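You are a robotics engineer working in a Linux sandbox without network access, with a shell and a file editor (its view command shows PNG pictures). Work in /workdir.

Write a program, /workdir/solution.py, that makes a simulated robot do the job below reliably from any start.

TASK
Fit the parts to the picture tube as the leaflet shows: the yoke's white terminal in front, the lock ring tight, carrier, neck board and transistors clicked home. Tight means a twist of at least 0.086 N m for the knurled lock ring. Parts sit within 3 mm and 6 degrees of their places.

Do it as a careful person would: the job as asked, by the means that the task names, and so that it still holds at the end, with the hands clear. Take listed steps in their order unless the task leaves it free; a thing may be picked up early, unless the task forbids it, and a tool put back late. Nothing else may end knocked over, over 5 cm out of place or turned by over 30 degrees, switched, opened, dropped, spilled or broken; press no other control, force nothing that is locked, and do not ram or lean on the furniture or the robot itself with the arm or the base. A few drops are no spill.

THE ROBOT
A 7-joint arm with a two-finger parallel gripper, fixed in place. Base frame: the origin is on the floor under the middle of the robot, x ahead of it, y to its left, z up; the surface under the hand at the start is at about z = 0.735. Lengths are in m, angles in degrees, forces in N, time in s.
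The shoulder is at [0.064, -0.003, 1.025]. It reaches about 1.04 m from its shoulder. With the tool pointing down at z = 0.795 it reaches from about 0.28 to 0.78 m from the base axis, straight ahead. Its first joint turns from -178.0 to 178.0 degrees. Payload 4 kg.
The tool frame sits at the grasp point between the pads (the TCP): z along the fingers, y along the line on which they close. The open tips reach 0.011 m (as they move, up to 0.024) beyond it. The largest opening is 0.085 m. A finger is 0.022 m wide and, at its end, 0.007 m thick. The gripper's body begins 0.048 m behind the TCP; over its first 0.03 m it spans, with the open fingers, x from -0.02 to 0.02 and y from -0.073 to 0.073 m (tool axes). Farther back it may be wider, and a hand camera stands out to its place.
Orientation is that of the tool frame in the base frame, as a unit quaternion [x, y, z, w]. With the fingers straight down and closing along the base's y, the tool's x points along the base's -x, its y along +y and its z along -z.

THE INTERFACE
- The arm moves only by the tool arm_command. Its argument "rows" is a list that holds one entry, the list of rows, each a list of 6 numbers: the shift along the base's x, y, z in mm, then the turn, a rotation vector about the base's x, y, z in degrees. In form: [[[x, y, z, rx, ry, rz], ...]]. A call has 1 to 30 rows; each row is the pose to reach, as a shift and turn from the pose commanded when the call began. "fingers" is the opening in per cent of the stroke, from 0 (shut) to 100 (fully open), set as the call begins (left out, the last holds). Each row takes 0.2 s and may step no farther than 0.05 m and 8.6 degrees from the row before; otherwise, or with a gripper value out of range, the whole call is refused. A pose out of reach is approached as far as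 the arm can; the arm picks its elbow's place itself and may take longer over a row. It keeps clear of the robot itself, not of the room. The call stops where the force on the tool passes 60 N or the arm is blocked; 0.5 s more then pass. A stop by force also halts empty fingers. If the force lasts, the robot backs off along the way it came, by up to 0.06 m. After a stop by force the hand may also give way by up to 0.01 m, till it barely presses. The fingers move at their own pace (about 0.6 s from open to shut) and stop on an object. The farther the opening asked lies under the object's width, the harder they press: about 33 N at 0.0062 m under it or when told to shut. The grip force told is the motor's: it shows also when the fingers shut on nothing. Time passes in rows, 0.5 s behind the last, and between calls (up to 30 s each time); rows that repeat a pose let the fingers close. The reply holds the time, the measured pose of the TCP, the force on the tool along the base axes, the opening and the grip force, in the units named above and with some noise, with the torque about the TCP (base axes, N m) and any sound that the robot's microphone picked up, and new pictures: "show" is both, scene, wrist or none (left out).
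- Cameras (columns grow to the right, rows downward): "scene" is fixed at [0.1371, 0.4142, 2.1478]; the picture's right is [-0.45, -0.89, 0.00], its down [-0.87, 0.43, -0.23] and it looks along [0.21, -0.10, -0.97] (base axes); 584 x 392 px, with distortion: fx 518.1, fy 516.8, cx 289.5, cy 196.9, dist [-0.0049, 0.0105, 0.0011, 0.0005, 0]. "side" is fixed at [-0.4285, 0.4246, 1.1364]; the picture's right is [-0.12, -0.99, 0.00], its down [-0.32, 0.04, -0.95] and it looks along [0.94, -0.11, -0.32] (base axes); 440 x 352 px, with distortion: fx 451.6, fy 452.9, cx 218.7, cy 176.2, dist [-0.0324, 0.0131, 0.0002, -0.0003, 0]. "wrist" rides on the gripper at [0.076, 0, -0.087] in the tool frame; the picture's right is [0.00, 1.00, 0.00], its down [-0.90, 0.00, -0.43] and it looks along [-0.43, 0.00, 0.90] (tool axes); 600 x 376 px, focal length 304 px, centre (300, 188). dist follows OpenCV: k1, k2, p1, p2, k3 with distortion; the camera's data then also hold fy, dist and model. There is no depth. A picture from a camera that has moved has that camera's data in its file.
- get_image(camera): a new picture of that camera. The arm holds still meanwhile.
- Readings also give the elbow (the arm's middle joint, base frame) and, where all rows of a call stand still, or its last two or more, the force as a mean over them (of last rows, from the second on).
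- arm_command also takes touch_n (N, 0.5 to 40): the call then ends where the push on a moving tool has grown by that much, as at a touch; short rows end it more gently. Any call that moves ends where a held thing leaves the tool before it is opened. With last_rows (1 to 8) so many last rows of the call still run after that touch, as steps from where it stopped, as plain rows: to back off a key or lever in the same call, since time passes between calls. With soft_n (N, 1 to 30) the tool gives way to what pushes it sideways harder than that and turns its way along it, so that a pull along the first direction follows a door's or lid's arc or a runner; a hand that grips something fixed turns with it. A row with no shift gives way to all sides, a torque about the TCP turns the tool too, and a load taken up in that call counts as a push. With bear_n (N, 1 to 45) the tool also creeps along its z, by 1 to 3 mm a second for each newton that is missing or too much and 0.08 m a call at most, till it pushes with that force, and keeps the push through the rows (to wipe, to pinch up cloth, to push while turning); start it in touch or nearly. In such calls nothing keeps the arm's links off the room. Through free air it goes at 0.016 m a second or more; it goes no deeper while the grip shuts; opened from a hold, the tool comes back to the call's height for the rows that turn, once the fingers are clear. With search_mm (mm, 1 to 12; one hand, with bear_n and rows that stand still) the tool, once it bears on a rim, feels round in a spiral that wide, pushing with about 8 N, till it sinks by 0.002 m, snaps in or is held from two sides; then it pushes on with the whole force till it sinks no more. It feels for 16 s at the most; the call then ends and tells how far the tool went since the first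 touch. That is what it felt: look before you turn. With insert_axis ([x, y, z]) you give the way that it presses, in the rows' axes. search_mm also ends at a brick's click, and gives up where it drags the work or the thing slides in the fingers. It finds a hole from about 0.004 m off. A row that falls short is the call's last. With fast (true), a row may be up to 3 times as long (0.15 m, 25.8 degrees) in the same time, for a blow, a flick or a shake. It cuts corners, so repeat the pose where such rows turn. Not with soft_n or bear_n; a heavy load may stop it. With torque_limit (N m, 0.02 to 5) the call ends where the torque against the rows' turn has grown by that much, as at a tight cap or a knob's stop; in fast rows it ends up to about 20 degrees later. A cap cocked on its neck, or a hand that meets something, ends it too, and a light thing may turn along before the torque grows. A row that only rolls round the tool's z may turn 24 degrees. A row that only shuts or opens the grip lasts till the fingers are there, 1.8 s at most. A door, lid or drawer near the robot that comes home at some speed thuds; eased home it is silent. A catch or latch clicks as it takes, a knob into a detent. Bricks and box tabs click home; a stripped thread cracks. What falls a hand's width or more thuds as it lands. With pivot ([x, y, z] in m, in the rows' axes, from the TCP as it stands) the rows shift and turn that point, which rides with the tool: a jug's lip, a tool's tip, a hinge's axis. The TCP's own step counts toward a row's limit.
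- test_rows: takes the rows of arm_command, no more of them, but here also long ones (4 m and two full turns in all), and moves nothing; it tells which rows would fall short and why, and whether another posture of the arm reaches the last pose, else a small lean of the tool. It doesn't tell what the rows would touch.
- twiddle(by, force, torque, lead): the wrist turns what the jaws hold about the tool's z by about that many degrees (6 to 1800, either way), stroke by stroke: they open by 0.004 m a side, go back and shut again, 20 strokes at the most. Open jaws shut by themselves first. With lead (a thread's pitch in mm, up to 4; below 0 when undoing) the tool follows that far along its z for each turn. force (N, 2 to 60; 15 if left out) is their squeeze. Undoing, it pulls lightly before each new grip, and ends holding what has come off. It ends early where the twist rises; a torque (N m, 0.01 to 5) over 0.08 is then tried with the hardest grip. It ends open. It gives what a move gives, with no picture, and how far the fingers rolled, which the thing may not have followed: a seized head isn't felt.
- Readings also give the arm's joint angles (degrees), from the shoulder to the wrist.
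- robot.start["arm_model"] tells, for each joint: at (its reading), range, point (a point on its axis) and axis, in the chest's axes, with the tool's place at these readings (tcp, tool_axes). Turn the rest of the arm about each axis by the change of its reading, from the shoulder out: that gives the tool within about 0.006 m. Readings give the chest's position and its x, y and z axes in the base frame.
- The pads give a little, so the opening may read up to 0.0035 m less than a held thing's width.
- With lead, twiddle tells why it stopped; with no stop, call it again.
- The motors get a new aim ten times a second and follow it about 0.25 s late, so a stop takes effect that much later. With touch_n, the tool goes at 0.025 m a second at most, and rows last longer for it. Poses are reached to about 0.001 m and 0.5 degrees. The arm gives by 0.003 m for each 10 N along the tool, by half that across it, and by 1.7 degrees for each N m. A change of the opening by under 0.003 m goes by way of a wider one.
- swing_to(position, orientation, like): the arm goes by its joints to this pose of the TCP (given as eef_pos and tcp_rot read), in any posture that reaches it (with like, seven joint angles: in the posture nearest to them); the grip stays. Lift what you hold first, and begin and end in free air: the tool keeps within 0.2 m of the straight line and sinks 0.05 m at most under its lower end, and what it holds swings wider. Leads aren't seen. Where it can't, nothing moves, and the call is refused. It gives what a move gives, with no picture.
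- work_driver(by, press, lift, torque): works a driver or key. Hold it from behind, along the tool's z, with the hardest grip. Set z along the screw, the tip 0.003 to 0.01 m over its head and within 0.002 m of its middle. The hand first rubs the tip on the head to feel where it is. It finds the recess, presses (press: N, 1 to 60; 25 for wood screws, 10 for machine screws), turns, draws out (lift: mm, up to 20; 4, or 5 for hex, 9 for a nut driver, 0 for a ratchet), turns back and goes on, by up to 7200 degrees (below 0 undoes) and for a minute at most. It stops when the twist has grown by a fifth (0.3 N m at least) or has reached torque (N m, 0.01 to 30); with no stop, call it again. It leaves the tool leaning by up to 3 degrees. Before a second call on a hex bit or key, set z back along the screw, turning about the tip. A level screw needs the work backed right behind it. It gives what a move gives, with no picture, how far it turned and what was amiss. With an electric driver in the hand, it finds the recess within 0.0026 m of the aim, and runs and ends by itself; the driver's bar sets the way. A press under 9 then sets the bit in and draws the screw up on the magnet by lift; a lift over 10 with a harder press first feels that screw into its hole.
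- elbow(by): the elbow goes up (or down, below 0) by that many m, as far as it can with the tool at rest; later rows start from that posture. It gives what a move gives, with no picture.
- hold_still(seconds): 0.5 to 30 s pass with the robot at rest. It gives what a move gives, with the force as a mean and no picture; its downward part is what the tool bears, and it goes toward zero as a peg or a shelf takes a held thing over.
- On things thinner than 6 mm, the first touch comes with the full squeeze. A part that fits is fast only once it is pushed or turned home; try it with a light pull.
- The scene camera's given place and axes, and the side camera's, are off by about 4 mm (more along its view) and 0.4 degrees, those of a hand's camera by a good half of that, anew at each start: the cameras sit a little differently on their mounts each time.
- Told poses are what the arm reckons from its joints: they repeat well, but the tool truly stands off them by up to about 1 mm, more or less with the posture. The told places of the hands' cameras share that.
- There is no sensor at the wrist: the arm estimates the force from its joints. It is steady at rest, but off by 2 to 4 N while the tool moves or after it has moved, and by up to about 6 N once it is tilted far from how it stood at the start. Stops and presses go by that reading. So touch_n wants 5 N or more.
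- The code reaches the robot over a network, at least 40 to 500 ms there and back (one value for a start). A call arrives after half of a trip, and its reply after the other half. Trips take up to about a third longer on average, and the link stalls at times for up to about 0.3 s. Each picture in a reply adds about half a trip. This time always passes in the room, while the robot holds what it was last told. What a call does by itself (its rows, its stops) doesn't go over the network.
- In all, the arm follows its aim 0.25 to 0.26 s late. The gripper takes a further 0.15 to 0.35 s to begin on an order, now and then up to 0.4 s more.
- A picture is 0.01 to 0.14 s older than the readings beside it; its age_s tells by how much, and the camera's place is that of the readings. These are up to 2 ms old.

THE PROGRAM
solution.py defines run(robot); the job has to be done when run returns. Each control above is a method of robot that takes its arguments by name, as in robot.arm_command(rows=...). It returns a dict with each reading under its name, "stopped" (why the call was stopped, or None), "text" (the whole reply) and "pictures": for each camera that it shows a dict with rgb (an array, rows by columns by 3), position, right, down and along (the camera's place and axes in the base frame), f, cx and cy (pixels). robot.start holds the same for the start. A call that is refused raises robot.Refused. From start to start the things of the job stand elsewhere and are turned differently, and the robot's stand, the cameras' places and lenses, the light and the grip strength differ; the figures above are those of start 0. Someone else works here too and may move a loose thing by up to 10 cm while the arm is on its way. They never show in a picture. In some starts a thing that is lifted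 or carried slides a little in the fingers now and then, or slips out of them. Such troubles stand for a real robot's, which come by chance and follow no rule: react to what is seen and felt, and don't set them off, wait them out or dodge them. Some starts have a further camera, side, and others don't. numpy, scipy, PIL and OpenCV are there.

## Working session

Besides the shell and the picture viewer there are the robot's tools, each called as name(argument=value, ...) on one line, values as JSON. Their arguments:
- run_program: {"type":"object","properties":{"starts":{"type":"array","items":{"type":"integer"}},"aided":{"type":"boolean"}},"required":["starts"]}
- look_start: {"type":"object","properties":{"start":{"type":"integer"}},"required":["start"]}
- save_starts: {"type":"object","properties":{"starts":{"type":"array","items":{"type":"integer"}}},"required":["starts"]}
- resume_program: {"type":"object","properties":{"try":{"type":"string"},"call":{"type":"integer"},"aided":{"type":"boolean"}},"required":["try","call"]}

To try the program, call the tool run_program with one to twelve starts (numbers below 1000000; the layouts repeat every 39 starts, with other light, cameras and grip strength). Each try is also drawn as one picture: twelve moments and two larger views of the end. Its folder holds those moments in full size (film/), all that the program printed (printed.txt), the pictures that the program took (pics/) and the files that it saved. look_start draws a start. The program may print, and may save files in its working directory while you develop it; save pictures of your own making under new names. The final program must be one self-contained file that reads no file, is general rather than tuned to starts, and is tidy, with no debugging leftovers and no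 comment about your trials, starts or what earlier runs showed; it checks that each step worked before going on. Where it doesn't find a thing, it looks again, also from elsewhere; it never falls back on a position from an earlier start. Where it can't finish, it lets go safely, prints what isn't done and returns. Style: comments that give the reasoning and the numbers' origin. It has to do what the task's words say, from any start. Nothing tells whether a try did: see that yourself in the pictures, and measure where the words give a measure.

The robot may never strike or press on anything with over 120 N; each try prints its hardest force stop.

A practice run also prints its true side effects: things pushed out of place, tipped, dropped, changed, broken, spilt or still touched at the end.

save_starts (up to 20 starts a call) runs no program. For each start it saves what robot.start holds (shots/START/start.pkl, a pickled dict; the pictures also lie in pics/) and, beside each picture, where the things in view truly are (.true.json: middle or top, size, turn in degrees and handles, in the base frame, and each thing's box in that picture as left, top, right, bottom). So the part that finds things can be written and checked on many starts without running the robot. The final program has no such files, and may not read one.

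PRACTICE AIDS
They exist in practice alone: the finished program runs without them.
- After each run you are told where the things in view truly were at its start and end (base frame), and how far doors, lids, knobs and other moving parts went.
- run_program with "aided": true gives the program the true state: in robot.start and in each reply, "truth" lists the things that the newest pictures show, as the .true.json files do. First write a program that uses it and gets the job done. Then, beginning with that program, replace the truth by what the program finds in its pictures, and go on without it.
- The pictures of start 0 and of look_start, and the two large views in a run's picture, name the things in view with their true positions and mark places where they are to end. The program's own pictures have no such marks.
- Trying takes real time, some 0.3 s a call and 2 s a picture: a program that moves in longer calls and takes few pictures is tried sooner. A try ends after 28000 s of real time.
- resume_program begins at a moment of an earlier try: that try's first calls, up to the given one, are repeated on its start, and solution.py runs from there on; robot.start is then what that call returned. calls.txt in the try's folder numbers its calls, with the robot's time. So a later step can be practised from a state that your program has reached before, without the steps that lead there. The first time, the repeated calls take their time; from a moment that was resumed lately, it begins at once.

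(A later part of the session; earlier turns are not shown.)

```bash
cd /workdir; cat src/50_job.py | head -520
```

```text
# --------------------------------------------------------------------------------------------- job

HIGH = 1030  # at this height of the TCP a held part clears the finished tube (981) by 13 or more
SPARE = 12  # how much wider than a part the fingers open round it
FLAT = [3, 3, 0.01, 0.01, 0.01, 3]  # the spread of a thing that stands on a known level
# Spots in the tube's frame for the camera to look straight down on.  From 380 up it takes in 750 x 290
# clear of the fingers, so the first three cover the mat; the others see round the tube and behind it.
MAT_SPOTS = (-270, -90), (260, -170), (300, -20)
TUBE_SPOTS = (130, 20), (0, -130), (-130, 20)

Plan = namedtuple("Plan", "cost tool width")


class Job:
    def __init__(self, robot):
        self.robot, self.arm, self.parts = robot, Arm(robot), leaflet()
        self.mat = self.tube = self.leaflet = None
        self.places = {}  # where each part was last seen, unless it is held or fitted
        self.homes = {}  # where the parts with a holder were laid out
        self.strays = set()  # parts that were dropped or moved, and may lie anyhow
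        self.shunned = []  # poses of the tool at which a grip has failed
        self.fitted = []
        # The held part's pose in the tool's frame, now and when it was gripped, its place before, the grip's width.
        self.held = self.gripped = self.lay = self.width = None

    # ---- what is where

    def over(self, x, y, z, heading=90, lean=0):
        """A pose of the tool in the tube's frame."""
        return self.tube @ pose((x, y, z), (0, 0, heading)) @ pose(turn=(0, -lean, 0)) @ DOWN

    def seat(self, part):
        return self.tube @ pose(part.seat)

    def rest(self, part):
        """Where the part is let go: its seat, or the start of its thread."""
        return raised(self.seat(part), part.thread)

    def tilts(self, part):
        """The tilts to look for a part at: propped up on some edge or, after a fall, on its side."""
        return [30, 95] if part in self.strays else [] if part.holder else [30]

    def note(self, part, place):
        """Notes where a loose part is, and with it where its holder is."""
        self.places[part] = place
        if part.holder and part not in self.strays:
            self.homes[part] = place

    def scenery(self):
        """The tube and what is on it, as (shape, place) pairs."""
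        return [(TUBE, self.tube)] + [(part.shape, self.seat(part)) for part in self.fitted]

    def obstacles(self, part):
        """What the hand must keep off while it handles this part, each with a margin for how well it is known."""
        return ([(TUBE, self.tube, 1.5), (FUNNEL, self.tube, 2), (LEAFLET, self.leaflet @ pose(turn=(-30, 0, 0)), 5),
                 (MAT_SHAPE, self.mat, 0.7), (TABLE, self.mat, 0.7)]
                + [(other.shape, self.seat(other), 0.7) for other in self.fitted]
                + [(other.holder, home, 0.7) for other, home in self.homes.items()]
                + [(other.shape, place, 3.5) for other, place in self.places.items() if other is not part])

    def clear(self, tool, openings, part):
        """Whether the hand can come down to this pose at each of these openings."""
        points = moved(tool, np.concatenate([hand_points(opening) for opening in openings]))
        return all(shape.gap(moved(inv(place), points)).min() >= margin for shape, place, margin in self.obstacles(part))

    def entry(self, part):
        """The height under which the part's foot is round the neck or in its socket."""
        return part.seat[2] + 6 if part.seat[2] > NECK_TOP else NECK_TOP

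    def threaded(self, part, place):
        """Whether the part is on its way down to its seat, or on it."""
        off = moved(inv(self.seat(part)), place[:3, 3])
        return norm(off[:2]) < 6 and off[2] > -6 and place[2, 3] < self.entry(part)

    # ---- looking

    def travel(self, goal, **options):
        """Goes straight to a pose close by; to any other up, across above everything, and down."""
        aim = self.arm.aim
        far = norm((goal - aim)[:2, 3]) > 25 or norm(turn_of(goal @ inv(aim))) > 25
        # Past a lean of 25 the camera or a finger hangs lower than a held part, by 1 mm a degree at most.
        height = HIGH + max(lean_of(aim) - 25, lean_of(goal) - 25, 0)
        self.arm.move(*[raised(tool, max(0, height - tool[2, 3])) for tool in (aim, goal) if far], goal, **options)

    def unwind(self):
        """Joints 1 and 3 can wind up against each other.  A swing undoes that; it may sink by 50 on its way."""
        arm = self.arm
        if abs(arm.reply["joint angles"][2]) > 50:
            arm.move(raised(arm.aim, max(0, HIGH + 50 - arm.aim[2, 3])))
            arm.swing(within_reach(self.over(0, -60, HIGH + 50)))

    def overlook(self, spot, roll):
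        """The lowest pose over a spot, 70 or more above it and fingers down, in which the hand has 20 to spare."""
        tools = (within_reach(join((*spot[:2], z), (0, 0, 0), roll)) for z in np.arange(spot[2] + 70, HIGH + 100, 20))
        return next(tool for tool in tools if tool[2, 3] > HIGH or self.clear(raised(tool, -20), [70, 85], None))

    def look_from(self, tool, **options):
        self.travel(tool, look=True, **options)
        return self.arm.view()

    def begin(self):
        """Finds mat and tube, calibrates the wrist camera on the tube and looks the parts over."""
        arm, scene = self.arm, self.robot.start["pictures"]["scene"]
        arm.move(raised(arm.aim, max(0, 1050 - arm.aim[2, 3])), opening=85)
        for aside in (40, -80, None):
            self.mat, contrast = find_mat(scene)
            self.tube = self.mat @ pose((0, 55, 0))  # a first guess: the middle of the mat's far part
            if contrast > 0.1:
                arm.swing(within_reach(self.over(0, 0, 1070)))
                view = arm.view()
                bare = moved(self.mat, grid(steps(120, 10), np.arange(-150, -60, 10), [MAT]))
                arm.lens.mat_colour = np.median(lookup(view.rgb, view.pixels(bare)), 0)
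                if self.spot_tube(view):
                    break
            if aside is None:
                raise Setback("the tube was not found")
            arm.move(spin(aside) @ arm.aim)  # the arm may have stood in the overhead camera's way
            scene = self.robot.get_image(camera="scene")["pictures"]["scene"]
        # Turning the hand over the tube tells the camera's offset apart from the tube's place.
        tools = [self.over(0, 0, 1000, heading) for heading in (0, 90, 180)] + [self.over(0, -70, 1010)]
        views = [view]
        for tool in tools:
            arm.move(tool, look=True)
            views.append(arm.view())
        self.tube = fit(views, TUBE, self.tube, [5, 5, 0.01, 0.01, 0.01, 2], (), (10, 8, 6, 4, 3, 2, 1.5, 1.5), True)
        overhead = self.look_down(MAT_SPOTS)
        self.mat = fit(overhead, MAT_SHAPE, self.mat, [20, 20, 0.01, 0.01, 0.01, 2], self.scenery(), (25, 20, 12, 6, 3, 2))
        self.leaflet = find_leaflet(views + overhead, self.mat)
        self.take_stock(overhead)

    def spot_tube(self, view):
        """Looks for the tube within 120 and 30 degrees of where it is thought to be; tells whether it is there."""
        seeds, others = [self.tube @ spin(yaw) for yaw in steps(30, 3)], self.scenery()[1:]
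        starts = scan(view, TUBE, seeds, grid(steps(120, 4), steps(120, 4), [0]), 4, others)
        # Height and tilt are left free to judge it by, as the camera may not be calibrated yet.
        place, score = best_fit([view], TUBE, starts[:3], [3, 3, 5, 1, 1, 3], others)
        if score > 0.3:
            self.tube = fit([view], TUBE, pose((*place[:2, 3], 0), (0, 0, yaw_of(place))), FLAT, others)
        return score > 0.3

    def track(self, view, others=()):
        """Keeps up with the tube, which stands loose.  Once the board is on, it is the nearer landmark."""
        board = next((part for part in self.fitted if part.shape is BOARD), None)
        shape, place = (BOARD, self.seat(board)) if board else (TUBE, self.tube)
        others = [thing for thing in [*self.scenery(), *others] if thing[0] is not shape]
        found, score = best_fit([view], shape, [place], FLAT, others)
        if score < LIKELY:
            for heading in (90, 0, 180):
                if self.spot_tube(self.look_from(self.over(0, -40, 1070, heading))):
                    raise Setback("the tube has been moved")
            raise Setback("the tube was not found")
        # One view has the tube to about 0.5; a smaller change than that says less than the calibration did.
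        if board or norm((found - place)[:2, 3]) > 0.8 or abs(yaw_of(inv(place) @ found)) > 0.7:
            self.tube = found @ inv(place) @ self.tube

    def look_down(self, spots):
        """Views straight down on the spots.  The camera looks 25.5 degrees inward, which this lean undoes."""
        tools = [within_reach(self.over(x, y - 31, HIGH, 90, 25.5)) for x, y in spots]
        return [self.look_from(tool, opening=85) for tool in tools if norm(to_wrist(tool)[:2]) > 100]

    def on_bench(self, spots):
        """Which spots are on the mat or near it, but short of the leaflet, whose drawings look like the parts."""
        along, across, _ = np.moveaxis(moved(inv(self.mat), spots), -1, 0)
        return (np.abs(along) < 600) & (across > -205) & (moved(inv(self.leaflet), spots)[..., 1] < -12)

    def take_stock(self, views):
        """Notes where the loose parts are."""
        def possible(spots):
            return self.on_bench(spots) & (np.abs(moved(inv(self.tube), spots)[..., :2]) > (108, 90)).any(-1)

        self.places = {}
        for part, place in census(views, self.parts[len(self.fitted):], self.tilts, self.scenery(), possible).items():
            self.note(part, place)

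    def leads(self, part):
        """Places to try for a part: where it was, where it is in a new look round, then anything like it anywhere."""
        if part in self.places:
            yield self.places[part]
        self.strays.add(part)
        views = self.look_down(MAT_SPOTS)
        self.take_stock(views)
        taken = [moved(place, other.shape.middle) for other, place in self.places.items()]
        if part in self.places:
            yield self.places[part]
        views += self.look_down(TUBE_SPOTS)

        def possible(spots):
            return self.on_bench(spots) & np.all([norm((spots - spot)[..., :2], axis=-1) > 25 for spot in taken], 0)

        for _ in range(4):
            for place in census(views, [part], self.tilts, self.scenery(), possible).values():
                taken.append(moved(place, part.shape.middle))
                yield place

    def another_view(self, views, spot):
        """Adds the view of a spot from the side that is farthest from all the views so far."""
        def novelty(roll):
            return min(abs(roll - split(view.tool)[1]) for view in views)

        views.append(self.look_from(self.overlook(spot, max((0, -80, 80), key=novelty)), opening=85))

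    def find_mark(self, part, place, views):
        """The place with the part's turn put beyond doubt; gloss or the neck can hide a mark from one side."""
        while part.marked:
            turned, lead = best_turn(views, part, place, part.period / 2, self.scenery())
            if lead > 2.5 or len(views) > 2:
                return turned
            self.another_view(views, place[:3, 3])
        return place

    def look_at(self, part, guess, views):
        """The part's place from close views, of which the last is new; None if the part is not there."""
        tilts, others = self.tilts(part), self.scenery()
        for reach in (10, 50):
            place, score = locate(views[-1:], part, guess, reach, tilts, others)
            if score > LIKELY + 0.05 * (reach > 10):
                break
        else:
            return None
        if norm((moved(place, part.shape.middle) - moved(guess, part.shape.middle))[:2]) > 15:
            del views[:-1]  # it has moved since
        elif len(views) > 1:
            place = guess
        # Unless it stands as laid out, it takes two sides to tell its height and tilt.
        if tilt_of(place) > 1 or abs(place[2, 3] - part.level) > 2:
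            if len(views) == 1:
                self.another_view(views, place[:3, 3])
        if len(views) > 1:
            place, score = locate(views, part, place, 6, tilts, others)
        return self.find_mark(part, place, views) if score > LIKELY else None

    def in_hand(self, view, part):
        """Measures how the part sits in the fingers; it may have slid along them, or turned or nodded between them."""
        shape, others, expected = part.shape, self.scenery(), view.tool @ self.held
        shifts = grid(steps(4, 0.5), steps(2, 0.5), [0]) @ view.tool[:3, :3].T
        starts = [expected, *scan(view, shape, [expected], shifts, 0.5, others)]
        place, score = best_fit([view], shape, starts, part.spread(1, 0.3, 1, 2), others)
        # Slides are reckoned from the grip, so that errors do not add up.
        pads = view.tool @ pose((0, 0, fingertip(self.width) - 4))
        origin = view.tool @ self.gripped @ spin(yaw_of(inv(self.gripped) @ self.held) * bool(part.marked))
        seeds = [pads @ pose(turn=(0, nod, 0)) @ inv(pads) @ origin @ spin(yaw)
                 for nod in steps(24, 6) for yaw in (steps(12, 6) if part.angular else [0])]
        shifts = grid(steps(6, 1), steps(2, 1), np.arange(-3, 9)) @ view.tool[:3, :3].T
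        slid, worth = best_fit([view], shape, scan(view, shape, seeds, shifts, 1, others)[:3], part.spread(2, 2, 5, 8), others)
        # One view tells little about depth, least of a small part, so a slide or a nod must fit clearly better.
        if worth > score + 3.5 / shape.size:
            place, score = slid, worth
        if part.marked and mark_of(view, shape, place, others)[1].sum() > 7:
            place, _ = best_turn([view], part, place, 30, others)
        if score > LIKELY:
            self.held = inv(view.tool) @ place
        return score > LIKELY

    def on_tube(self, part, views):
        """The part's place on its seat or stuck above it; None if it is not there."""
        shape, seat, others = part.shape, self.seat(part), self.scenery()
        place, score = best_fit(views, shape, [seat], part.spread(0.5, 0.5, 1, 3), others)
        seeds = [seat @ spin(yaw) for yaw in (steps(24, 6) if part.angular else [0])]
        starts = scan(views[-1], shape, seeds, grid([0], [0], np.arange(0, self.entry(part) - part.seat[2] + 2)), 1, others)
        stuck, worth = best_fit(views, shape, starts[:2], part.spread(1, 2, 5, 8), others)
        if worth > score + 0.1:
            place, score = stuck, worth
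        return self.find_mark(part, place, views) if score > LIKELY else None

    def inspect(self, part, goal):
        """Looks at the part on the tube and notes its place there, if any; tells whether that is the goal."""
        height, views = max(NECK_TOP, part.seat[2] + part.shape.high[2]) + 36, []
        self.places.pop(part, None)
        # The first look is at the lug or tab head on, or past the neck at the terminal; a second settles any doubt.
        for heading in (0, 60) if part.shape in (YOKE, CLAMP) else (90, 30):
            views.append(self.look_from(self.over(*part.seat[:2], height, heading), opening=70))
            self.track(views[-1], [(part.shape, goal)])
            if (place := self.on_tube(part, views)) is None:
                self.strays.add(part)
                return False
            off = inv(goal) @ place
            # The task allows 3 and 6 degrees; the rest is left for the picture's own error.
            level = norm(off[:3, 3]) < 2.2 and tilt_of(off) < 4
            self.places[part] = goal @ spin(yaw_of(off)) if level else place
            if level and abs(wrap(yaw_of(off), part.period or 1)) < 4.5:
                return True
        return False

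    # ---- planning

    def landing(self, part, held, width, target, period):
        """The tool's pose from which a part so held is left on a target; None if the hand has no room there.

        The part can be left in any turn of its period.  Where the palm would meet the neck or the fingertips
        the ring below, it is let go a little early and slides the rest.
        """
        tools = [target @ spin(turn) @ inv(held) for turn in range(0, 360, period or 15)]
        tools = sorted(filter(reachable, tools), key=lambda tool: abs(split(tool)[1]))[:3]
        fingers = pose((0, held[1, 3], 0))  # they are wherever the part is, up to 2 off the hand's middle
        for drop, tool in product(np.arange(0, 0.5 if part.clicks else 12, 0.5), tools):
            if self.clear(raised(tool @ fingers, drop), [width], part):
                return raised(tool, drop)
        return None

    def plan(self, part, place):
        """The best way to grip the part at this place; None if there is none."""
        best, threaded = None, self.threaded(part, place)
        for cost, grip, lean, tips, aside in ways_to_hold(part):
            if best and cost + LEAN_COST * abs(lean) >= best.cost:
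                break
            held = inv(hold(grip, lean, tips, aside))
            tool = place @ inv(held)
            # Fingers that do not close on the level push the part along before they have it.
            cost += (LEAN_COST * max(abs(lean), lean_of(tool)) + 40 * abs(tool[2, 1])
                     + norm(turn_of(tool @ inv(self.arm.aim))) / 15 + sum(30 * alike(tool, bad) for bad in self.shunned))
            if (not best or cost < best.cost) and lean_of(tool) < 62 and not pinches(part, held, grip.width) \
                    and reachable(tool) and reachable(raised(tool, 20)) \
                    and self.clear(tool, [grip.width, grip.width + SPARE], part):
                # A grip that will not do on the tube costs a second one, after setting the part down.
                direct = (abs(lean) <= 20 or part.angular) and (threaded or self.landing(
                    part, held, grip.width, self.rest(part), part.period) is not None)
                cost += 40 * (not direct)
                if not best or cost < best.cost:
                    best = Plan(cost, tool, grip.width)
        return best

    # ---- handling

    def hover(self, part, place, tool):
        """A pose above a grip, square to its closing axis, with the fingertips over all that stands round."""
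        top = self.entry(part) + 30 if self.threaded(part, place) else 802
        up = unit(np.array([0, 0, 1]) - tool[2, 1] * tool[:3, 1])
        return pose(up * max(20, (top - moved(tool, (0, 0, 24))[2]) / up[2])) @ tool

    def close_in(self, part, place):
        """Goes over a place and looks again till the plan holds; None if the part is not there or can't be gripped."""
        views, last = [], None  # last is the plan that the newest view was taken for
        for _ in range(6):
            self.note(part, place)
            plan = self.plan(part, place)
            if plan and (self.threaded(part, place) or last and last.width == plan.width and alike(last.tool, plan.tool)):
                return plan
            if plan and (views or lean_of(plan.tool) < 21):
                tool, opening, last = self.hover(part, place, plan.tool), plan.width + SPARE, plan
            elif not views:  # a tilt seen from afar is too unsure to lean the hand for
                tool, opening = self.overlook(moved(place, part.shape.middle), 0), 85
            else:
                break
            views.append(self.look_from(within_reach(tool), opening=opening))
            if (place := self.look_at(part, place, views)) is None:
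                break
        del self.places[part]
        return None

    def fetch(self, part):
        arm = self.arm
        plan = next(filter(None, (self.close_in(part, place) for place in self.leads(part))), None)
        if not plan:
            raise Setback("it was not found where the hand can get at it")
        tool, self.width, self.lay = plan.tool, plan.width, self.places.pop(part)
        above = self.hover(part, self.lay, tool)
        if not reachable(above):
            above = raised(tool, 20)
        self.travel(above, opening=self.width + SPARE)
        arm.settle(above)
        arm.feel((tool - above)[:3, 3], 8)
        if arm.tool[2, 3] < tool[2, 3] + 2:
            arm.set_fingers(0)
        # The pads give by up to 3.5.  Fingers that met something on their way down are still open.
        if not -5.5 < arm.opening - self.width < 2.5:
            self.shunned.append(tool)
            self.release(part)
            raise Setback("the fingers did not close on it")
        # The pads centre the part between them, so only the tool's other two misses stay in the grip.
        self.held = self.gripped = inv(tool @ pose(moved(inv(tool), arm.tool[:3, 3]) * [1, 0, 1])) @ self.lay
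        if not self.threaded(part, self.lay):
            arm.move(raised(arm.aim, 20), step=5)

    def release(self, part):
        """Opens the fingers and draws them up.  Between two transistors there is only room for a crack."""
        arm = self.arm
        cramped = self.held is not None and part.angular and not self.clear(raised(arm.tool, 3), [self.width + SPARE], part)
        arm.set_fingers(self.width + (1.5 if cramped else SPARE - 2))
        self.held = None
        arm.move(raised(arm.aim, 20), step=10)

    def resting_places(self, part):
        """Where to leave the held part, with the period of each place: its holder, upright on the mat, or as it lay."""
        if part in self.homes:
            yield self.homes[part], part.period
        spots = moved(self.mat, grid(steps(380, 20), steps(140, 20), [MAT]))
        room = np.min([shape.gap(moved(inv(place), spots + [0, 0, 8])) for shape, place, _ in self.obstacles(part)
                       if shape not in (MAT_SHAPE, TABLE)], 0)
        # It wants 80 of room all round, and to be 400 to 580 from the shoulder, where the hand can lean any way.
        faults = np.maximum(80 - room, 0) * 2 + np.maximum(np.abs(norm((spots - SHOULDER)[:, :2], axis=1) - 490) - 90, 0)
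        spots = spots[np.argsort(faults + norm(spots - self.arm.aim[:3, 3], axis=1) / 20)[:10]]
        if part.stands:
            yield from ((pose(spot), 0) for spot in spots)
        # With its top 70 degrees off the way to the robot, a hand leaning from there may have its camera up or down.
        for spot, turn in product(spots, (110, -110, 180)):
            lying = spin(bearing(spot) + turn - np.degrees(np.arctan2(*self.lay[1::-1, 2]))) @ self.lay
            yield pose(spot - [*moved(lying, part.shape.middle)[:2], part.shape.foot(lying)]) @ lying, 360

    def set_down(self, part):
        """Leaves the held part where it can be gripped anew."""
        arm = self.arm
        for target, period in self.resting_places(part):
            if (tool := self.landing(part, self.held, self.width, raised(target, 0.5), period)) is None:
                continue
            self.in_hand(self.look_from(raised(tool, 50)), part)
            if (tool := self.landing(part, self.held, self.width, raised(target, 0.5), period)) is None:
                continue
            self.travel(raised(tool, 50))
            arm.settle(raised(tool, 50))
            arm.feel((0, 0, -51.5), 8)
            left = arm.tool @ self.held
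            self.places[part] = raised(left, target[2, 3] - left[2, 3])
            return self.release(part)
        # Nothing suits this grip, so the part is laid down as it hangs.
        self.travel(join(target[:3, 3] + [0, 0, 110], (0, 0, 0), 0))
        arm.feel((0, 0, -110), 8)
        self.release(part)

    def line_up(self, part):
        """Brings the held part over its seat; gives the pose to go down to, or None if this grip will not do."""
        arm, settled = self.arm, False
        for look in range(4):
            tool = self.landing(part, self.held, self.width, self.rest(part), part.period)
            if tool is None:
                return None
            if self.threaded(part, arm.tool @ self.held):
                above = raised(tool, arm.aim[2, 3] - tool[2, 3])
            else:
                # 12 over the entry leaves room for the part to have slid down in the fingers.
                above = raised(tool, self.entry(part) + 12 - (tool @ self.held)[2, 3])
            settled = look and norm((above - arm.tool)[:3, 3]) < 2 and norm(turn_of(above @ inv(arm.tool))) < 3
            self.travel(above, look=not settled)
            if settled or look == 3:
                arm.settle(above)
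                return tool
            view = arm.view()
            if not self.in_hand(view, part):
                return None
            self.track(view, [(part.shape, view.tool @ self.held)])

    def deliver(self, part):
        """Takes the held part to its seat and lets go of it there."""
        arm, clicks = self.arm, self.arm.clicks
        for attempt in range(4):
            tool = self.line_up(part)
            if tool is None:
                break
            # A click takes some 6 N, for which the arm gives by 2.
            arm.feel((0, 0, tool[2, 3] - arm.tool[2, 3] - 4 * part.clicks), 10)
            if arm.opening < self.width - 7:
                raise Setback("it slipped out")
            if (attempt or part.clicks) and arm.clicks == clicks and arm.tool[2, 3] > tool[2, 3] + 2.5:
                arm.send([arm.aim] * 3, bear_n=12, search_mm=4, insert_axis=[0, 0, -1])
                arm.aim = arm.tool.copy()
            if part.clicks and arm.clicks == clicks and arm.tool[2, 3] < tool[2, 3] + 2.5:
                arm.feel((0, 0, -7), 20)
            if arm.clicks > clicks if part.clicks else arm.tool[2, 3] < tool[2, 3] + 2.5:
                if part.marked:
                    self.square_up(part)
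                return self.release(part)
            arm.move(raised(arm.aim, 8), step=4)
        if self.threaded(part, arm.tool @ self.held):
            arm.feel((0, 0, self.entry(part) + 12 - (arm.tool @ self.held)[2, 3]), 10)
        self.set_down(part)
        raise Setback("it needs a new grip")

    def square_up(self, part):
        """Turns the held part about the neck, if it has turned in the fingers on its way down."""
        view = self.arm.view()
        self.in_hand(view, part)
        seat = self.seat(part)
        off = wrap(yaw_of(inv(seat) @ view.tool @ self.held), part.period)
        goal = seat @ spin(-off) @ inv(seat) @ self.arm.aim
        if abs(off) > 1.5 and reachable(goal):
            self.arm.move(goal)

    def screw(self, part, way):
        """Works the lock ring down (1) or up (-1) a turn at a time, which keeps the arm's posture.

        Tells whether it came tight: at 0.2 N m, twice what is asked, within the first few degrees of a call.
        """
        arm, tight = self.arm, False
        tool = self.over(0, 0, self.places[part][2, 3] + 4 + fingertip(42))
        self.travel(raised(tool, 35), opening=42 + SPARE)
        arm.settle(raised(tool, 35))
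        arm.feel((0, 0, -35), 8)
        height = self.places[part][2, 3] - part.seat[2]
        for _ in range(7 if way > 0 else round((part.thread - height) / 2) + 1):
            turned, stopped = arm.twist(360 * way, 0.2 if way > 0 else 0.5)
            if tight := way > 0 and stopped and turned < 15:
                break
        self.width = 42
        self.release(part)
        arm.move(raised(arm.aim, 60))
        return tight

    def tighten(self, part):
        """Screws the lock ring home; tells whether it is tight there.  One that binds on its way is run back up."""
        for _ in range(3):
            self.inspect(part, self.rest(part))
            if part not in self.places or self.places[part][2, 3] > self.rest(part)[2, 3] + 2.5:
                return False
            if self.screw(part, 1):
                if self.inspect(part, self.seat(part)):
                    return True
                if part in self.places:
                    self.screw(part, -1)
        return False

    def recover(self, part):
        """Frees the hand after a setback, unless it still holds the part; tells whether the part fell into place."""
        arm = self.arm
        if self.held is not None and arm.opening < self.width - 7:
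            self.held = None
            self.release(part)
        if self.held is None and part not in self.places and norm((arm.tool - self.seat(part))[:2, 3]) < 60:
            return self.inspect(part, self.rest(part)) and not (part.clicks or part.thread)
        return False
```

```bash
cd /workdir; sed -n 520,570p src/50_job.py; cat src/dev.py; cat src/10_base.py
```

```text
        return False

    def install(self, part):
        """Fits a part and sees that it sits right; after a setback it finds out where the part is and goes on."""
        for attempt in range(10):
            try:
                if attempt and self.recover(part):
                    break
                if self.held is None:
                    self.unwind()
                    self.fetch(part)
                self.deliver(part)
                if self.tighten(part) if part.thread else self.inspect(part, self.seat(part)):
                    break
                raise Setback("it does not sit right")
            except Setback as setback:
                print(f"{part.name}: {setback}")
                self.strays.add(part)
        else:
            raise Setback("ten attempts failed")
        del self.places[part]
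        self.fitted.append(part)

    def leave(self):
        """Puts down whatever is held and takes the hand well above the tube and toward the robot."""
        if self.held is not None:
            self.set_down(self.parts[len(self.fitted)])
        if self.tube is not None:
            self.travel(self.over(0, -130, 1060))


def run(robot):
    job = Job(robot)
    try:
        job.begin()
        for part in job.parts:
            job.install(part)
    except Setback as setback:
        print(f"Stopped: {setback}. Not done:", ", ".join(part.name for part in job.parts[len(job.fitted):]))
    try:
        job.leave()
    except Setback as setback:
        print(f"The hand is not clear: {setback}")


# ===== development only =====
import pickle, sys, time, builtins, traceback
np.set_printoptions(suppress=True,precision=1,linewidth=200)
REC=[]; LOG=open('log.txt','w'); J=[None]
def log(*a): print(f"{J[0].arm.reply['t']:6.1f}",*a,file=LOG,flush=True)
def _tpose(t):
    P=pose((*np.array(t['centre'][:2])*1000,t['foot_top_z'][0]*1000),(0,0,t['yaw']))
    if 'clamp' in t['name']: P=P@pose((-3.6,0,0))
    if 'tube' in t['name']: P[2,3]=0
    return P
def _err(part,place):
    job=J[0]; T=[t for t in job.arm.reply.get('truth') or [] if all(w in t['name'] for w in part.name.split()) and (part.name!='yoke' or 'clamp' not in t['name'])]
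    if not T or place is None: return ''
    t=min(T,key=lambda t:norm((_tpose(t)-place)[:3,3])); d=SC['fix']@_tpose(t)
    return f"ERR{(place-d)[:3,3]@job.tube[:3,:3]} y{wrap(yaw_of(inv(d)@place),part.period or 1):.1f} truetilt {t['tilt']}"
def _rel(place,to=None):
    d=inv(J[0].tube if to is None else to)@place
    return f"{d[:3,3]} y{yaw_of(d):.1f} t{tilt_of(d):.1f}"
_view=Arm.view
def view(self):
    v=_view(self); job=J[0]; f=sys._getframe(1)
    if f.f_code.co_name=='look_from': f=f.f_back
    REC.append((f.f_code.co_name,self.reply['pictures']['wrist'],self.tool,self.opening,self.reply.get('truth'),self.lens.offset.copy(),self.lens.mat_colour.copy(),
      dict(n=len(job.fitted),tube=job.tube,held=job.held,width=job.width,place=job.places.get(job.parts[min(15,len(job.fitted))]))))
    return v
Arm.view=view
_note=Arm.note
def note(self,reply,adrift):
    _note(self,reply,adrift)
    if J[0]:
        for l in reply['text'].split('\n'):
            if l.startswith(('heard','fingers rolled')) or 'out of reach' in l or 'first touch' in l: log('     >',l[:200])
        if reply['stopped']: log('     > STOP',reply['stopped'][:70].replace('stopped in ',''),'w',round(self.opening,1),'F',reply['ft_force'],'at',moved(inv(J[0].tube),self.tool[:3,3]))
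Arm.note=note
def wrapm(cls,name,after):
    f=getattr(cls,name)
    def g(self,*a,**k):
        r=f(self,*a,**k); after(self,r,*a,**k); return r
    setattr(cls,name,g)
SC={}
_bf=best_fit
def best_fit(views,shape,starts,spread,others=()):
    r=_bf(views,shape,starts,spread,others); SC.setdefault('s',[]).append(round(float(r[1]),2)); return r
def scores():
    return SC.pop('s',[])[-5:]
_loc=locate
def locate(view,part,spot,reach,*a):
    r=_loc(view,part,spot,reach,*a)
    if reach!=30: log(f'  locate#{len(REC)-1}',reach,_rel(r[0]) if r[0] is not None else None,round(r[1],2),scores(),_err(part,r[0]))
    else: scores()
    return r
def _fix(s,r):
    if s.robot.start.get('truth'): SC['fix']=s.tube@inv(_tpose(s.robot.start['truth'][0]))
wrapm(Job,'begin',_fix)
_bt=best_turn
def best_turn(views,part,place,half,others):
    r=_bt(views,part,place,half,others)
    if sys._getframe(1).f_code.co_name!='consider': log('    turn',len(views),round(yaw_of(inv(place)@r[0])),'lead',round(r[1],1))
    return r
wrapm(Job,'survey',lambda s,r,*a:log('survey: missing',[p.name for p in s.parts[len(s.fitted):] if p not in s.places]))
wrapm(Job,'plan',lambda s,r,p:log('  plan',r and (f"w{r[1]} lean {norm(split(r[0])[0]):.0f} roll {split(r[0])[1]:.0f} inpart {_rel(r[0]@DOWN,s.places[p])}")))
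wrapm(Job,'fetch',lambda s,r,p:log('  fetched w',round(s.arm.opening,1),'J',np.round(s.arm.reply['joint angles']).astype(int)))
wrapm(Arm,'swing',lambda s,r,p:log('  swing J',np.round(s.reply['joint angles']).astype(int)))
_ih=Job.in_hand
def in_hand(s,view,p):
    old=s.held; r=_ih(s,view,p); d=inv(old)@s.held
    log(f'  in_hand#{len(REC)-1}',r,'change',(s.held-old)[:3,3],f'y{yaw_of(d):.1f} t{tilt_of(d):.1f}',scores(),_err(p,view.tool@s.held)); return r
Job.in_hand=in_hand
_tr=Job.track
def track(s,view,others=()):
    old=s.tube; scores(); _tr(s,view,others)
    sc=scores()
    if s.tube is not old or sc[-1]<0.5: log('    track',_rel(s.tube,old),sc)
Job.track=track
wrapm(Job,'inspect',lambda s,r,p:log(f'  inspect#{len(REC)-1}',r,_rel(s.places[p],s.seat(p)) if p in s.places else None,scores(),_err(p,s.places.get(p))))
_rl=Job.release
def release(s):
    p=s.parts[len(s.fitted)]; log('  release at',s.held is not None and _rel(s.arm.tool@s.held,s.seat(p)) or '-','F',s.arm.reply['ft_force']); _rl(s)
Job.release=release
_in=Job.install
def install(s,p):
    log('==',p.name); _in(s,p)
Job.install=install
_init=Job.__init__
def init(s,robot):
    _init(s,robot); J[0]=s
Job.__init__=init
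_print=print
def print(*a,**k):
    _print(*a,**k)
    if 'file' not in k and J[0]: log('!!!!',*a)
_run=run
def run(robot):
    try: _run(robot)
    finally: pickle.dump((robot.start.get('truth'),J[0].mat,J[0].tube,REC),open('rec.pkl','wb'))
"""Fit yoke, clamp, carrier, rings, neck board and transistors to the picture tube.

Every part is described as a few boxes and pipes.  Fitting the edges of such a model to the wrist
camera's pictures tells where the part lies, how it sits in the fingers and how it sits on the tube.
Lengths are in mm and angles in degrees; a pose is a 4 x 4 matrix.  The tube's frame has its origin on
the floor under the neck, x to the robot's right and y away from the robot, so "in front" is -y.
"""
from collections import namedtuple
from dataclasses import dataclass
from functools import cached_property
from itertools import product

import cv2
import numpy as np
from scipy.spatial.transform import Rotation

norm, inv = np.linalg.norm, np.linalg.inv


# ---------------------------------------------------------------------------------------- geometry

def pose(place=(0, 0, 0), turn=(0, 0, 0)):
    """The pose at a place, turned by a rotation vector."""
    matrix = np.eye(4)
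    matrix[:3, :3] = Rotation.from_rotvec(turn, degrees=True).as_matrix()
    matrix[:3, 3] = place
    return matrix


def spin(angle):
    return pose(turn=(0, 0, angle))


def raised(matrix, by):
    return pose((0, 0, by)) @ matrix


def turn_of(matrix):
    return Rotation.from_matrix(matrix[:3, :3]).as_rotvec(degrees=True)


def yaw_of(matrix):
    return np.degrees(np.arctan2(matrix[1, 0], matrix[0, 0]))


def tilt_of(matrix):
    return np.degrees(np.arccos(np.clip(matrix[2, 2], -1, 1)))


def alike(one, other):
    """Whether two poses are within 10 mm and 20 degrees of each other."""
    return norm((one - other)[:3, 3]) < 10 and norm(turn_of(one @ inv(other))) < 20


def wrap(angle, period=360):
    return (angle + period / 2) % period - period / 2


def moved(matrix, points):
    return np.asarray(points, float) @ matrix[:3, :3].T + matrix[:3, 3]


def unit(vectors):
    return vectors / (norm(vectors, axis=-1, keepdims=True) + 1e-12)


def steps(half, step):
    """Values a step apart from -half to half, with 0 among them."""
    return np.arange(-(half // step), half // step + 1) * step


def grid(*axes):
    return np.stack(np.meshgrid(*axes, indexing="ij"), -1).reshape(-1, len(axes)).astype(float)
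```

```bash
cd /workdir; cat src/20_models.py; cat src/40_arm.py
```

```text
# ------------------------------------------------------------------------------------------ shapes

# A box has no bore; a pipe stands on the z axis and has one (0 for a rod).  A solid that is not
# sharp only stands in for a curved surface: it hides what is behind it but has no edges to look for.
Solid = namedtuple("Solid", "low high bore colour sharp")


def box(colour, x, y, z, sharp=True):
    """x, y and z are spans; a single number is a span of that half width about 0."""
    low, high = np.array([span if np.ndim(span) else (-span, span) for span in (x, y, z)], float).T
    return Solid(low, high, None, colour, sharp)


def pipe(colour, bore, radius, z, sharp=True):
    return box(colour, radius, radius, z, sharp)._replace(bore=bore)


def chord(eye, rays, radius):
    """How far along each ray it enters and leaves an endless cylinder about the z axis."""
    a = (rays[:, :2] ** 2).sum(1) + 1e-12
    b = rays[:, :2] @ eye[:2]
    square = b * b - a * (eye[:2] @ eye[:2] - radius ** 2)
    half = np.where(square > 0, np.sqrt(np.abs(square)), -1e6)
    return (-b - half) / a, (-b + half) / a


class Shape:
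    """Edges are sampled at this spacing.  From over 250 away, a shape with fine detail looks like its rough one."""

    def __init__(self, *solids, spacing=2.0, rough=None):
        self.solids, self.rough = solids, rough
        self.low = np.min([s.low for s in solids], 0)
        self.high = np.max([s.high for s in solids], 0)
        self.middle, self.size = (self.low + self.high) / 2, (self.high - self.low).max()
        self.spacing = spacing

    def along(self, low, high):
        count = max(1, int((high - low) / self.spacing))
        return low + (np.arange(count) + 0.5) * (high - low) / count

    @cached_property
    def edges(self):
        """Points on all rims and box edges, and the edges' directions there."""
        points, directions = [], []
        for s in (s for s in self.solids if s.sharp):
            ends = np.transpose([s.low, s.high])
            if s.bore is None:
                for axis in range(3):
                    points.append(grid(*[self.along(*ends[k]) if k == axis else ends[k] for k in range(3)]))
                    directions.append(np.tile(np.eye(3)[axis], (len(points[-1]), 1)))
                continue
            for radius, z in product({s.bore, s.high[0]} - {0}, ends[2]):
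                a = self.along(0, 2 * np.pi * radius) / radius
                points.append(np.stack([radius * np.cos(a), radius * np.sin(a), 0 * a + z], 1))
                directions.append(np.stack([-np.sin(a), np.cos(a), 0 * a], 1))
        return np.concatenate(points), np.concatenate(directions)

    def cast(self, eye, rays):
        """For each unit ray: the distance to the first solid, that solid's colour and which face is hit."""
        depth, colour, face = np.full(len(rays), 1e6), np.full(len(rays), "", "U8"), np.zeros(len(rays), int)
        slope = 1 / np.where(np.abs(rays) < 1e-9, 1e-9, rays).T
        for s in self.solids:
            a, b = (s.low - eye)[:, None] * slope, (s.high - eye)[:, None] * slope
            near, far = np.minimum(a, b), np.maximum(a, b)
            if s.bore is not None:
                near[:2], far[:2] = chord(eye, rays, s.high[0])
            enter, side = near.max(0), near.argmax(0)
            if s.bore:
                first, last = chord(eye, rays, s.bore)
                hollow = (first < enter) & (enter < last)
                enter, side = np.where(hollow, last, enter), np.where(hollow, 3, side)
            hit = (enter < far.min(0)) & (enter < depth)
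            depth[hit], colour[hit], face[hit] = enter[hit], s.colour, side[hit]
        return depth, colour, face

    @cached_property
    def body(self):
        """The round solids, without the tab, lug or terminal."""
        return Shape(*[s for s in self.solids if s.bore is not None])

    @cached_property
    def mark(self):
        """Points all through the solids that are not round."""
        return np.concatenate([grid(*np.linspace(s.low, s.high, 5).T) for s in self.solids if s.bore is None])

    def outline(self, eye):
        """The edge points that an eye sees, their directions and their weights.

        An edge shows where two rays that pass just either side of it meet different things.  A crease or
        step within one colour depends on the light, so it counts less.
        """
        if self.rough and norm(eye) > 250:
            return self.rough.outline(eye)
        points, directions = ([part] for part in self.edges)
        distance = norm(eye[:2])
        for s in self.solids:
            if s.sharp and s.bore is not None and distance > s.high[0]:
                for a in np.arctan2(eye[1], eye[0]) + np.arccos(s.high[0] / distance) * np.array([1, -1]):
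                    points.append(grid([s.high[0] * np.cos(a)], [s.high[0] * np.sin(a)], self.along(s.low[2], s.high[2])))
                    directions.append(np.tile([0.0, 0, 1], (len(points[-1]), 1)))
        points, directions = np.concatenate(points), np.concatenate(directions)
        aside = 0.005 * unit(np.cross(directions, points - eye))
        both = self.cast(eye, unit(np.concatenate([points + aside, points - aside]) - eye))
        depth, colour, face = (values.reshape(2, -1) for values in both)
        crease = (face[0] != face[1]) | (np.abs(depth[0] - depth[1]) > 0.8)
        weight = np.where(colour[0] != colour[1], 1.0, 0.6 * crease)
        seen = (weight > 0) & (np.abs(depth - norm(points - eye, axis=1)).min(0) < 1.5)
        return points[seen], directions[seen], weight[seen]

    def patches(self, eye):
        """Points spread over the faces that an eye sees, and their colours."""
        spots = self.low + np.random.default_rng(0).random((500, 3)) * (self.high - self.low)
        rays = unit(spots - eye)
        depth, colour, _ = self.cast(eye, rays)
        hit = colour != ""
        return eye + rays[hit] * depth[hit, None], colour[hit]

    def foot(self, place):
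        """The height of its lowest point at this place."""
        return moved(place, self.edges[0])[:, 2].min()

    def gap(self, points):
        """How far each point is from the nearest solid.  The hand comes from above, so all under a solid is in it."""
        gaps = []
        for s in self.solids:
            out = np.maximum(np.maximum((s.low - points) * [1, 1, 0], points - s.high), 0)
            if s.bore is not None:
                out[:, 0], out[:, 1] = np.maximum(norm(points[:, :2], axis=1) - s.high[0], 0), 0
            gaps.append(norm(out, axis=1))
        return np.min(gaps, 0)


# Heights above the floor and all sizes below were measured in calibrated pictures of the wrist camera.
BENCH, MAT, PEG_BOARD, NECK_TOP = 735, 746, 754, 951

CRADLE = [box("cradle", 99.4, 82.4, (750.5, 766.4)), box("glass", 84, 68, (766, 790), False)]
NECK = [pipe("glass", 0, 11.3, (838, 939.7)), box("black", 5.35, 3.85, (940, NECK_TOP))]
TUBE = Shape(*CRADLE, *NECK, spacing=3)
MAT_SHAPE = Shape(box("mat", 430, 190, (BENCH, MAT)), spacing=12)
# These three are only there to keep the hand off.
FUNNEL = Shape(box("glass", 84, 68, (766, 800)), box("glass", 62, 52, (800, 820)), pipe("glass", 0, 35, (820, 836)))
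TABLE = Shape(box("wood", 2000, 2000, (0, BENCH)))
LEAFLET = Shape(box("white", 235, (0, 30), (0, 300)))

YOKE = Shape(pipe("cream", 22, 32, (2, 5)),
             *[pipe("copper", 11.5, 28 - 1.2 * k, (5 + 4.7 * k, 9.7 + 4.7 * k), False) for k in range(4)],
             pipe("black", 11.5, 23, (23.7, 42.6)), pipe("cream", 11.5, 21, (42.6, 46)),
             box("white", 12, (-27, -22), (26.5, 39.5)))
CLAMP = Shape(pipe("metal", 11.6, 17, (0, 10)), box("metal", (15, 23.8), 3.3, (0, 10)),
              box("metal", (18.5, 23.5), (-7, -3.3), (2.5, 7.5), False), spacing=1.5)
CARRIER = Shape(pipe("cream", 11.5, 21, (0, 4)), pipe("cream", 11.5, 14.4, (4, 39)), pipe("cream", 11.5, 13.2, (39, 42)))
SPACER = Shape(pipe("white", 14.8, 21, (0, 3)))
LOCK_RING = Shape(pipe("orange", 14.8, 21, (0, 10)))
BOARD = Shape(box("board", 33, 26, (10.4, 12)), pipe("black", 0, 11, (0, 10.4), False),
              box("black", 14.5, (16, 24), (12, 21.3)),
              *[box("black", (x - 6.55, x + 6.55), (-10.1, -1.9), (12, 18.2)) for x in (-22, 0, 22)],
              *[box(colour, (x - 8, x + 8), (-24, -18), (12, 12.1))
                for colour, x in (("red", -22), ("green", 0), ("blue", 22))])


def magnet_ring(colour):
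    return Shape(pipe(colour, 14.8, 21, (0, 3)),
                 *[box(colour, 3.75, y, (0, 3)) for y in ((-27, -20), (20, 27))], spacing=1.5)


def transistor(colour):
    """Four fins on a web, and a plug.  The plug is black, but it seldom shows, so only its edges count."""
    fins = [box(colour, (x - 0.85, x + 0.85), 5.7, (6.2, 26)) for x in np.linspace(-6.15, 6.15, 4)]
    return Shape(*fins, box(colour, 6.15, 2.3, (6.2, 26)), box(colour, 4.5, 1.8, (0.5, 6.2)), spacing=1.5,
                 rough=Shape(box(colour, 6.4, 5, (6, 26)), spacing=1))


# ------------------------------------------------------------------------------------------- parts

# heading: where the camera's side of the hand points in the part's frame (the fingers close across it);
# middle: the x of the point midway between the pads; cost: how much less sure this grip is.
Grip = namedtuple("Grip", "heading width middle cost")


def grips(width, headings, play=(0,), middle=0, cost=0):
    return [Grip(heading + side * off, width, middle, cost + off / 4)
            for heading in headings for off in play for side in ({1, -1} if off else {1})]


@dataclass(eq=False)
class Part:
    name: str
    shape: Shape
    seat: tuple  # where its foot belongs in the tube's frame
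    period: int  # it looks the same after a turn by this much; 0 if round
    grips: list
    tips: tuple  # the fingertips' height over its foot, best first; the last serves on the tube
    level: float = MAT  # the height of its foot as laid out
    holder: Shape = None  # what it is laid out on, if not the mat
    clicks: bool = False
    angular: bool = False
    thread: float = 0  # how far it has to be screwed down

    @property
    def marked(self):
        """Whether it is round but for a mark (a tab, lug or terminal) that alone tells its turn."""
        return self.period and not self.angular

    @property
    def stands(self):
        """Whether it stands upright on the mat; a transistor's plug is too thin for that."""
        return not (self.holder and self.clicks)

    def spread(self, across, along, tilt, turn):
        """A spread for fit; a mark is too small to turn a round part by, which is left to best_turn."""
        return [across, across, along, tilt, tilt, turn if self.angular else 0.01]


def leaflet():
    """The parts in the leaflet's order.  Each shape is drawn the way round that the leaflet shows."""
    all_round = range(0, 360, 15)
    peg = Shape(box("wood", 36, 46, (-18, -10)), pipe("wood", 0, 17, (-10, 3)))
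    foam = Shape(box("foam", 19, 19, (-6, 5.6)))
    # The play of a grip is how far the hand may turn before a pad meets the tab, lug or terminal.
    parts = [Part("yoke", YOKE, (0, 0, 838), 360, grips(46, (90, 270), (0, 15, 30)), (36, 38.5, 43.3)),
             Part("clamp", CLAMP, (0, 0, 884), 360,
                  grips(34, (0, 180), (0, 12, 24, 36, 48)) + grips(40.8, (90, 270), (0,), 3.4, 25), (1.5, 3.5, 5.5)),
             Part("carrier", CARRIER, (0, 0, 894), 0, grips(28.8, all_round), (27, 31), clicks=True)]
    shapes = {colour: magnet_ring(colour) for colour in ("black", "red", "blue")} | {"white": SPACER}
    for k, colour in enumerate("black black white red red white blue blue".split()):
        name, period, holds = ("spacer", 0, grips(42, all_round)) if colour == "white" \
            else ("magnet ring", 180, grips(42, (90, 270), (0, 12, 24, 36)))
        parts.append(Part(f"{colour} {name}", shapes[colour], (0, 0, 898 + 3 * k), period, holds,
                          (-3.5, -2, 0.8), 764, peg))
    parts.append(Part("lock ring", LOCK_RING, (0, 0, 922), 0, grips(42, all_round), (2, 4), thread=6))
    parts.append(Part("neck board", BOARD, (0, 0, 942), 360, grips(52, (0, 180)) + grips(66, (90, 270), cost=10),
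                      (4, 6), clicks=True, angular=True))
    for colour, x in (("red", -22), ("green", 0), ("blue", 22)):
        parts.append(Part(f"{colour} transistor", transistor(colour), (x, -6, 954.5), 180,
                          grips(12, (0, 180)) + grips(14, (90, 270), cost=10), (12, 15, 18), 752, foam, True, True))
    return parts


# --------------------------------------------------------------------------------------------- arm

# From the arm's model: its first two axes meet here, the links are 420 and 314 long, and the wrist's
# middle lies 310 behind the TCP.  712 of the full 734 keeps the elbow bent.
SHOULDER, UPPER_ARM, FOREARM, HAND, STRETCH = np.array([60.0, 0, 1025]), 420, 314, 310, 712
DOWN = pose(turn=(180, 0, 0))  # fingers down, camera toward +x
LEAN_COST = 0.7  # what a degree of lean counts against a grip, in the measure of Grip.cost


class Setback(Exception):
    """A step did not work; the reason is the message."""


def lean_of(tool):
    return 180 - tilt_of(tool)


def bearing(place):
    return np.degrees(np.arctan2(place[1] - SHOULDER[1], place[0] - SHOULDER[0]))


def split(tool):
    """The tool's lean off the vertical (a rotation vector) and its roll: 0 with the camera on the far side."""
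    axis = np.cross([0, 0, -1], tool[:3, 2])
    lean = unit(axis) * np.degrees(np.arctan2(norm(axis), -tool[2, 2]))
    return lean, wrap(yaw_of(pose(turn=-lean) @ tool) - bearing(tool[:3, 3]))


def join(place, lean, roll):
    return pose(place, lean) @ spin(roll + bearing(place)) @ DOWN


def to_wrist(tool):
    return tool[:3, 3] - HAND * tool[:3, 2] - SHOULDER


def reachable(tool):
    """Whether the wrist keeps off the body, and the elbow, joint 6 (117 degrees) and joint 7 (175) off their ends."""
    wrist = to_wrist(tool)
    length = norm(wrist)
    if not 260 < length <= STRETCH or norm(wrist[:2]) < 150 or abs(split(tool)[1]) > 150:
        return False
    rise = np.arcsin(wrist[2] / length) - np.arccos((length ** 2 + FOREARM ** 2 - UPPER_ARM ** 2) / (2 * length * FOREARM))
    return np.array([*np.cos(rise) * unit(wrist[:2]), np.sin(rise)]) @ tool[:3, 2] > np.cos(np.radians(110))


def within_reach(tool):
    """The same place, with the fingers pointing outward as far as it takes to reach it."""
    lean, tool = spin(bearing(tool[:3, 3])), tool.copy()
    outward = (lean @ pose(turn=(0, -0.5, 0)) @ inv(lean))[:3, :3]
    for _ in range(100):
        if norm(to_wrist(tool)) <= STRETCH:
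            break
        tool[:3, :3] = outward @ tool[:3, :3]
    return tool


def hand_points(opening):
    """Points on the fingers, their links, the palm, the camera and the wrist, in the tool's frame."""
    half, tip = opening / 2, fingertip(opening)
    finger = np.concatenate([grid(steps(11, 5.5), [half, half + 7], tip - np.arange(0, 21, 5)),
                             grid(steps(11, 11), [half, half + 15], [tip - 28, tip - 38]),
                             grid(steps(20, 20), [half + 15, half + 30], [-35, -48, -78])])
    wrist = [moved(spin(angle), grid([48], [0], np.arange(-100, -300, -45))) for angle in range(0, 360, 30)]
    return np.concatenate([finger, finger * [1, -1, 1], grid(steps(20, 5), steps(20, 5), [-48]),
                           grid([45, 68, 92], steps(46, 23), [-72, -112]), *wrist])


def hold(grip, lean, tips, aside):
    """The tool's pose in a part's frame.

    A lean about the closing axis points the fingers toward the camera's side.  Their lower corner is then at
    the height tips, and the part's axis crosses their end this far aside of its middle.  Fingers that are
    nearly square to that axis reach 4 past it instead.
    """
    sine = np.sin(np.radians(lean))
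    return (pose((grip.middle, 0, tips + 11 * abs(sine) - aside * sine), (0, 0, grip.heading)) @ pose(turn=(0, -lean, 0))
            @ DOWN @ pose((aside, 0, 4 * (abs(lean) > 60) - fingertip(grip.width))))


def ways_to_hold(part):
    """The grips in which the pads cover 2 or more of the part's side, as a cost and hold's arguments, best first."""
    ways, leans = [], [*steps(30, 5), *np.outer([37, 45, 52, 60, 75, 90], [1, -1]).flat]
    for grip, lean, (rank, tips), aside in product(part.grips, leans, enumerate(part.tips), steps(6, 3)):
        sine = np.sin(np.radians(lean))
        if tips + 11 * abs(sine) - aside * sine <= part.shape.high[2] - 2.1:
            # A leaning pad covers most near its lower corner.
            ways.append((grip.cost + 6 * rank + 0.6 * abs(aside - np.clip(lean / 5, -6, 6)), grip, lean, tips, aside))
    return sorted(ways, key=lambda way: way[0] + LEAN_COST * abs(way[2]))


def pinches(part, held, width):
    """Whether a pad, taken 1.5 larger all round, would meet the part's mark before it meets its side."""
    if not part.marked:
        return False
    x, y, z = moved(held, part.shape.mark).T
    return ((np.abs(x) < 12.5) & (np.abs(y) > width / 2 + 0.1) & (z < fingertip(width) + 1.5)).any()


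def route(start, goals, step=40):
    """Poses from start through the goals.  The roll never passes 180, where the seventh joint ends."""
    poses = []
    for goal in goals:
        first, last = (np.array([*tool[:3, 3], *split(tool)[0], split(tool)[1]]) for tool in (start, goal))
        turn = abs(last[6] - first[6]) + norm(last[3:6] - first[3:6]) + abs(bearing(last) - bearing(first))
        for between in np.linspace(first, last, int(max(norm(last[:3] - first[:3]) / step, turn / 6)) + 2)[1:]:
            poses.append(within_reach(join(between[:3], between[3:6], between[6])))
        start = goal
    return poses


class Arm:
    """The robot's controls in terms of poses."""

    def __init__(self, robot):
        self.robot, self.lens, self.clicks = robot, Lens(), 0
        self.note(robot.start, True)

    def note(self, reply, adrift):
        """Takes in a reply; adrift says that the commanded pose is now the measured one."""
        self.reply, self.opening = reply, reply["width"] * 1000
        self.tool = pose(np.array(reply["eef_pos"]) * 1000, Rotation.from_quat(reply["tcp_rot"]).as_rotvec(degrees=True))
        self.clicks += any(line.startswith("heard") and ("snap" in line or "click" in line)
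                           for line in reply["text"].splitlines())
        if adrift:
            self.aim = self.tool.copy()

    def call(self, control, **arguments):
        try:
            return control(**arguments)
        except self.robot.Refused as refusal:
            raise Setback(str(refusal)) from refusal

    def send(self, poses, look=False, **options):
        """Runs through the poses; tells whether it got to the last."""
        while poses:
            # A call takes 30 rows, and a rotation vector is only unambiguous under 180 degrees.
            turns = [turn_of(tool @ inv(self.aim)) for tool in poses[:30]]
            count = next((k for k, turn in enumerate(turns) if k and norm(turn) > 160), len(turns))
            rows = [[*map(float, tool[:3, 3] - self.aim[:3, 3]), *map(float, turn)] for tool, turn in zip(poses, turns[:count])]
            last, poses = poses[count - 1], poses[count:]
            reply = self.call(self.robot.arm_command, rows=[rows], show="wrist" if look and not poses else "none", **options)
            short = bool(reply["stopped"]) or "out of reach" in reply["text"]
            self.aim = last
            self.note(reply, short)
            if short:
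                return False
        return True

    def move(self, *goals, opening=None, step=40, **options):
        """A move through free air, with one more row at the end for the arm to come to rest."""
        if opening is not None:
            options["fingers"] = min(100.0, opening / 0.85)
        poses = route(self.aim, goals, step)
        if not self.send(poses + poses[-1:], **options):
            raise Setback(self.reply["stopped"] or "a pose was out of reach")

    def settle(self, goal):
        """The joints stick by up to 1 mm; aiming past the goal by most of the miss brings that under 0.4."""
        for _ in range(3):
            miss = goal[:3, 3] - self.tool[:3, 3]
            if norm(miss[:2]) < 0.4:
                break
            self.send([pose(0.7 * miss) @ self.aim] * 2)

    def feel(self, shift, force, **options):
        """Goes slowly by a shift, and no farther than to a touch of this force; tells whether it touched."""
        count = int(np.clip(np.ceil(norm(shift) / 2), 1, 30))
        return not self.send([pose(np.array(shift) * (k + 1) / count) @ self.aim for k in range(count)], touch_n=force, **options)

    def set_fingers(self, opening, **options):
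        self.send([self.aim] * 4, fingers=min(100.0, opening / 0.85), **options)

    def swing(self, tool):
        """Goes to a pose in the plain posture, elbow up and no joint wound up; failing that, straight there."""
        like = [float(angle) for angle in (bearing(tool[:3, 3]), 30, 0, 65, 0, 85, split(tool)[1])]
        try:
            self.note(self.robot.swing_to(position=list(tool[:3, 3] / 1000), like=like,
                                          orientation=list(Rotation.from_matrix(tool[:3, :3]).as_quat())), True)
        except self.robot.Refused:
            self.move(tool)

    def twist(self, by, torque):
        """Turns what is between the fingers along a thread of pitch 2; gives how far, and whether it came tight."""
        self.note(self.call(self.robot.twiddle, by=by, force=15, torque=torque, lead=2 if by > 0 else -2), True)
        return abs(self.reply["fingers rolled"]), "twist" in (self.reply["stopped"] or "")

    def view(self):
        """The wrist picture that came with the last reply, or else a new one."""
        if "wrist" not in self.reply["pictures"]:
            self.send([self.aim], look=True)
        return View(self.reply["pictures"]["wrist"], self.tool, self.opening, self.lens)
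```

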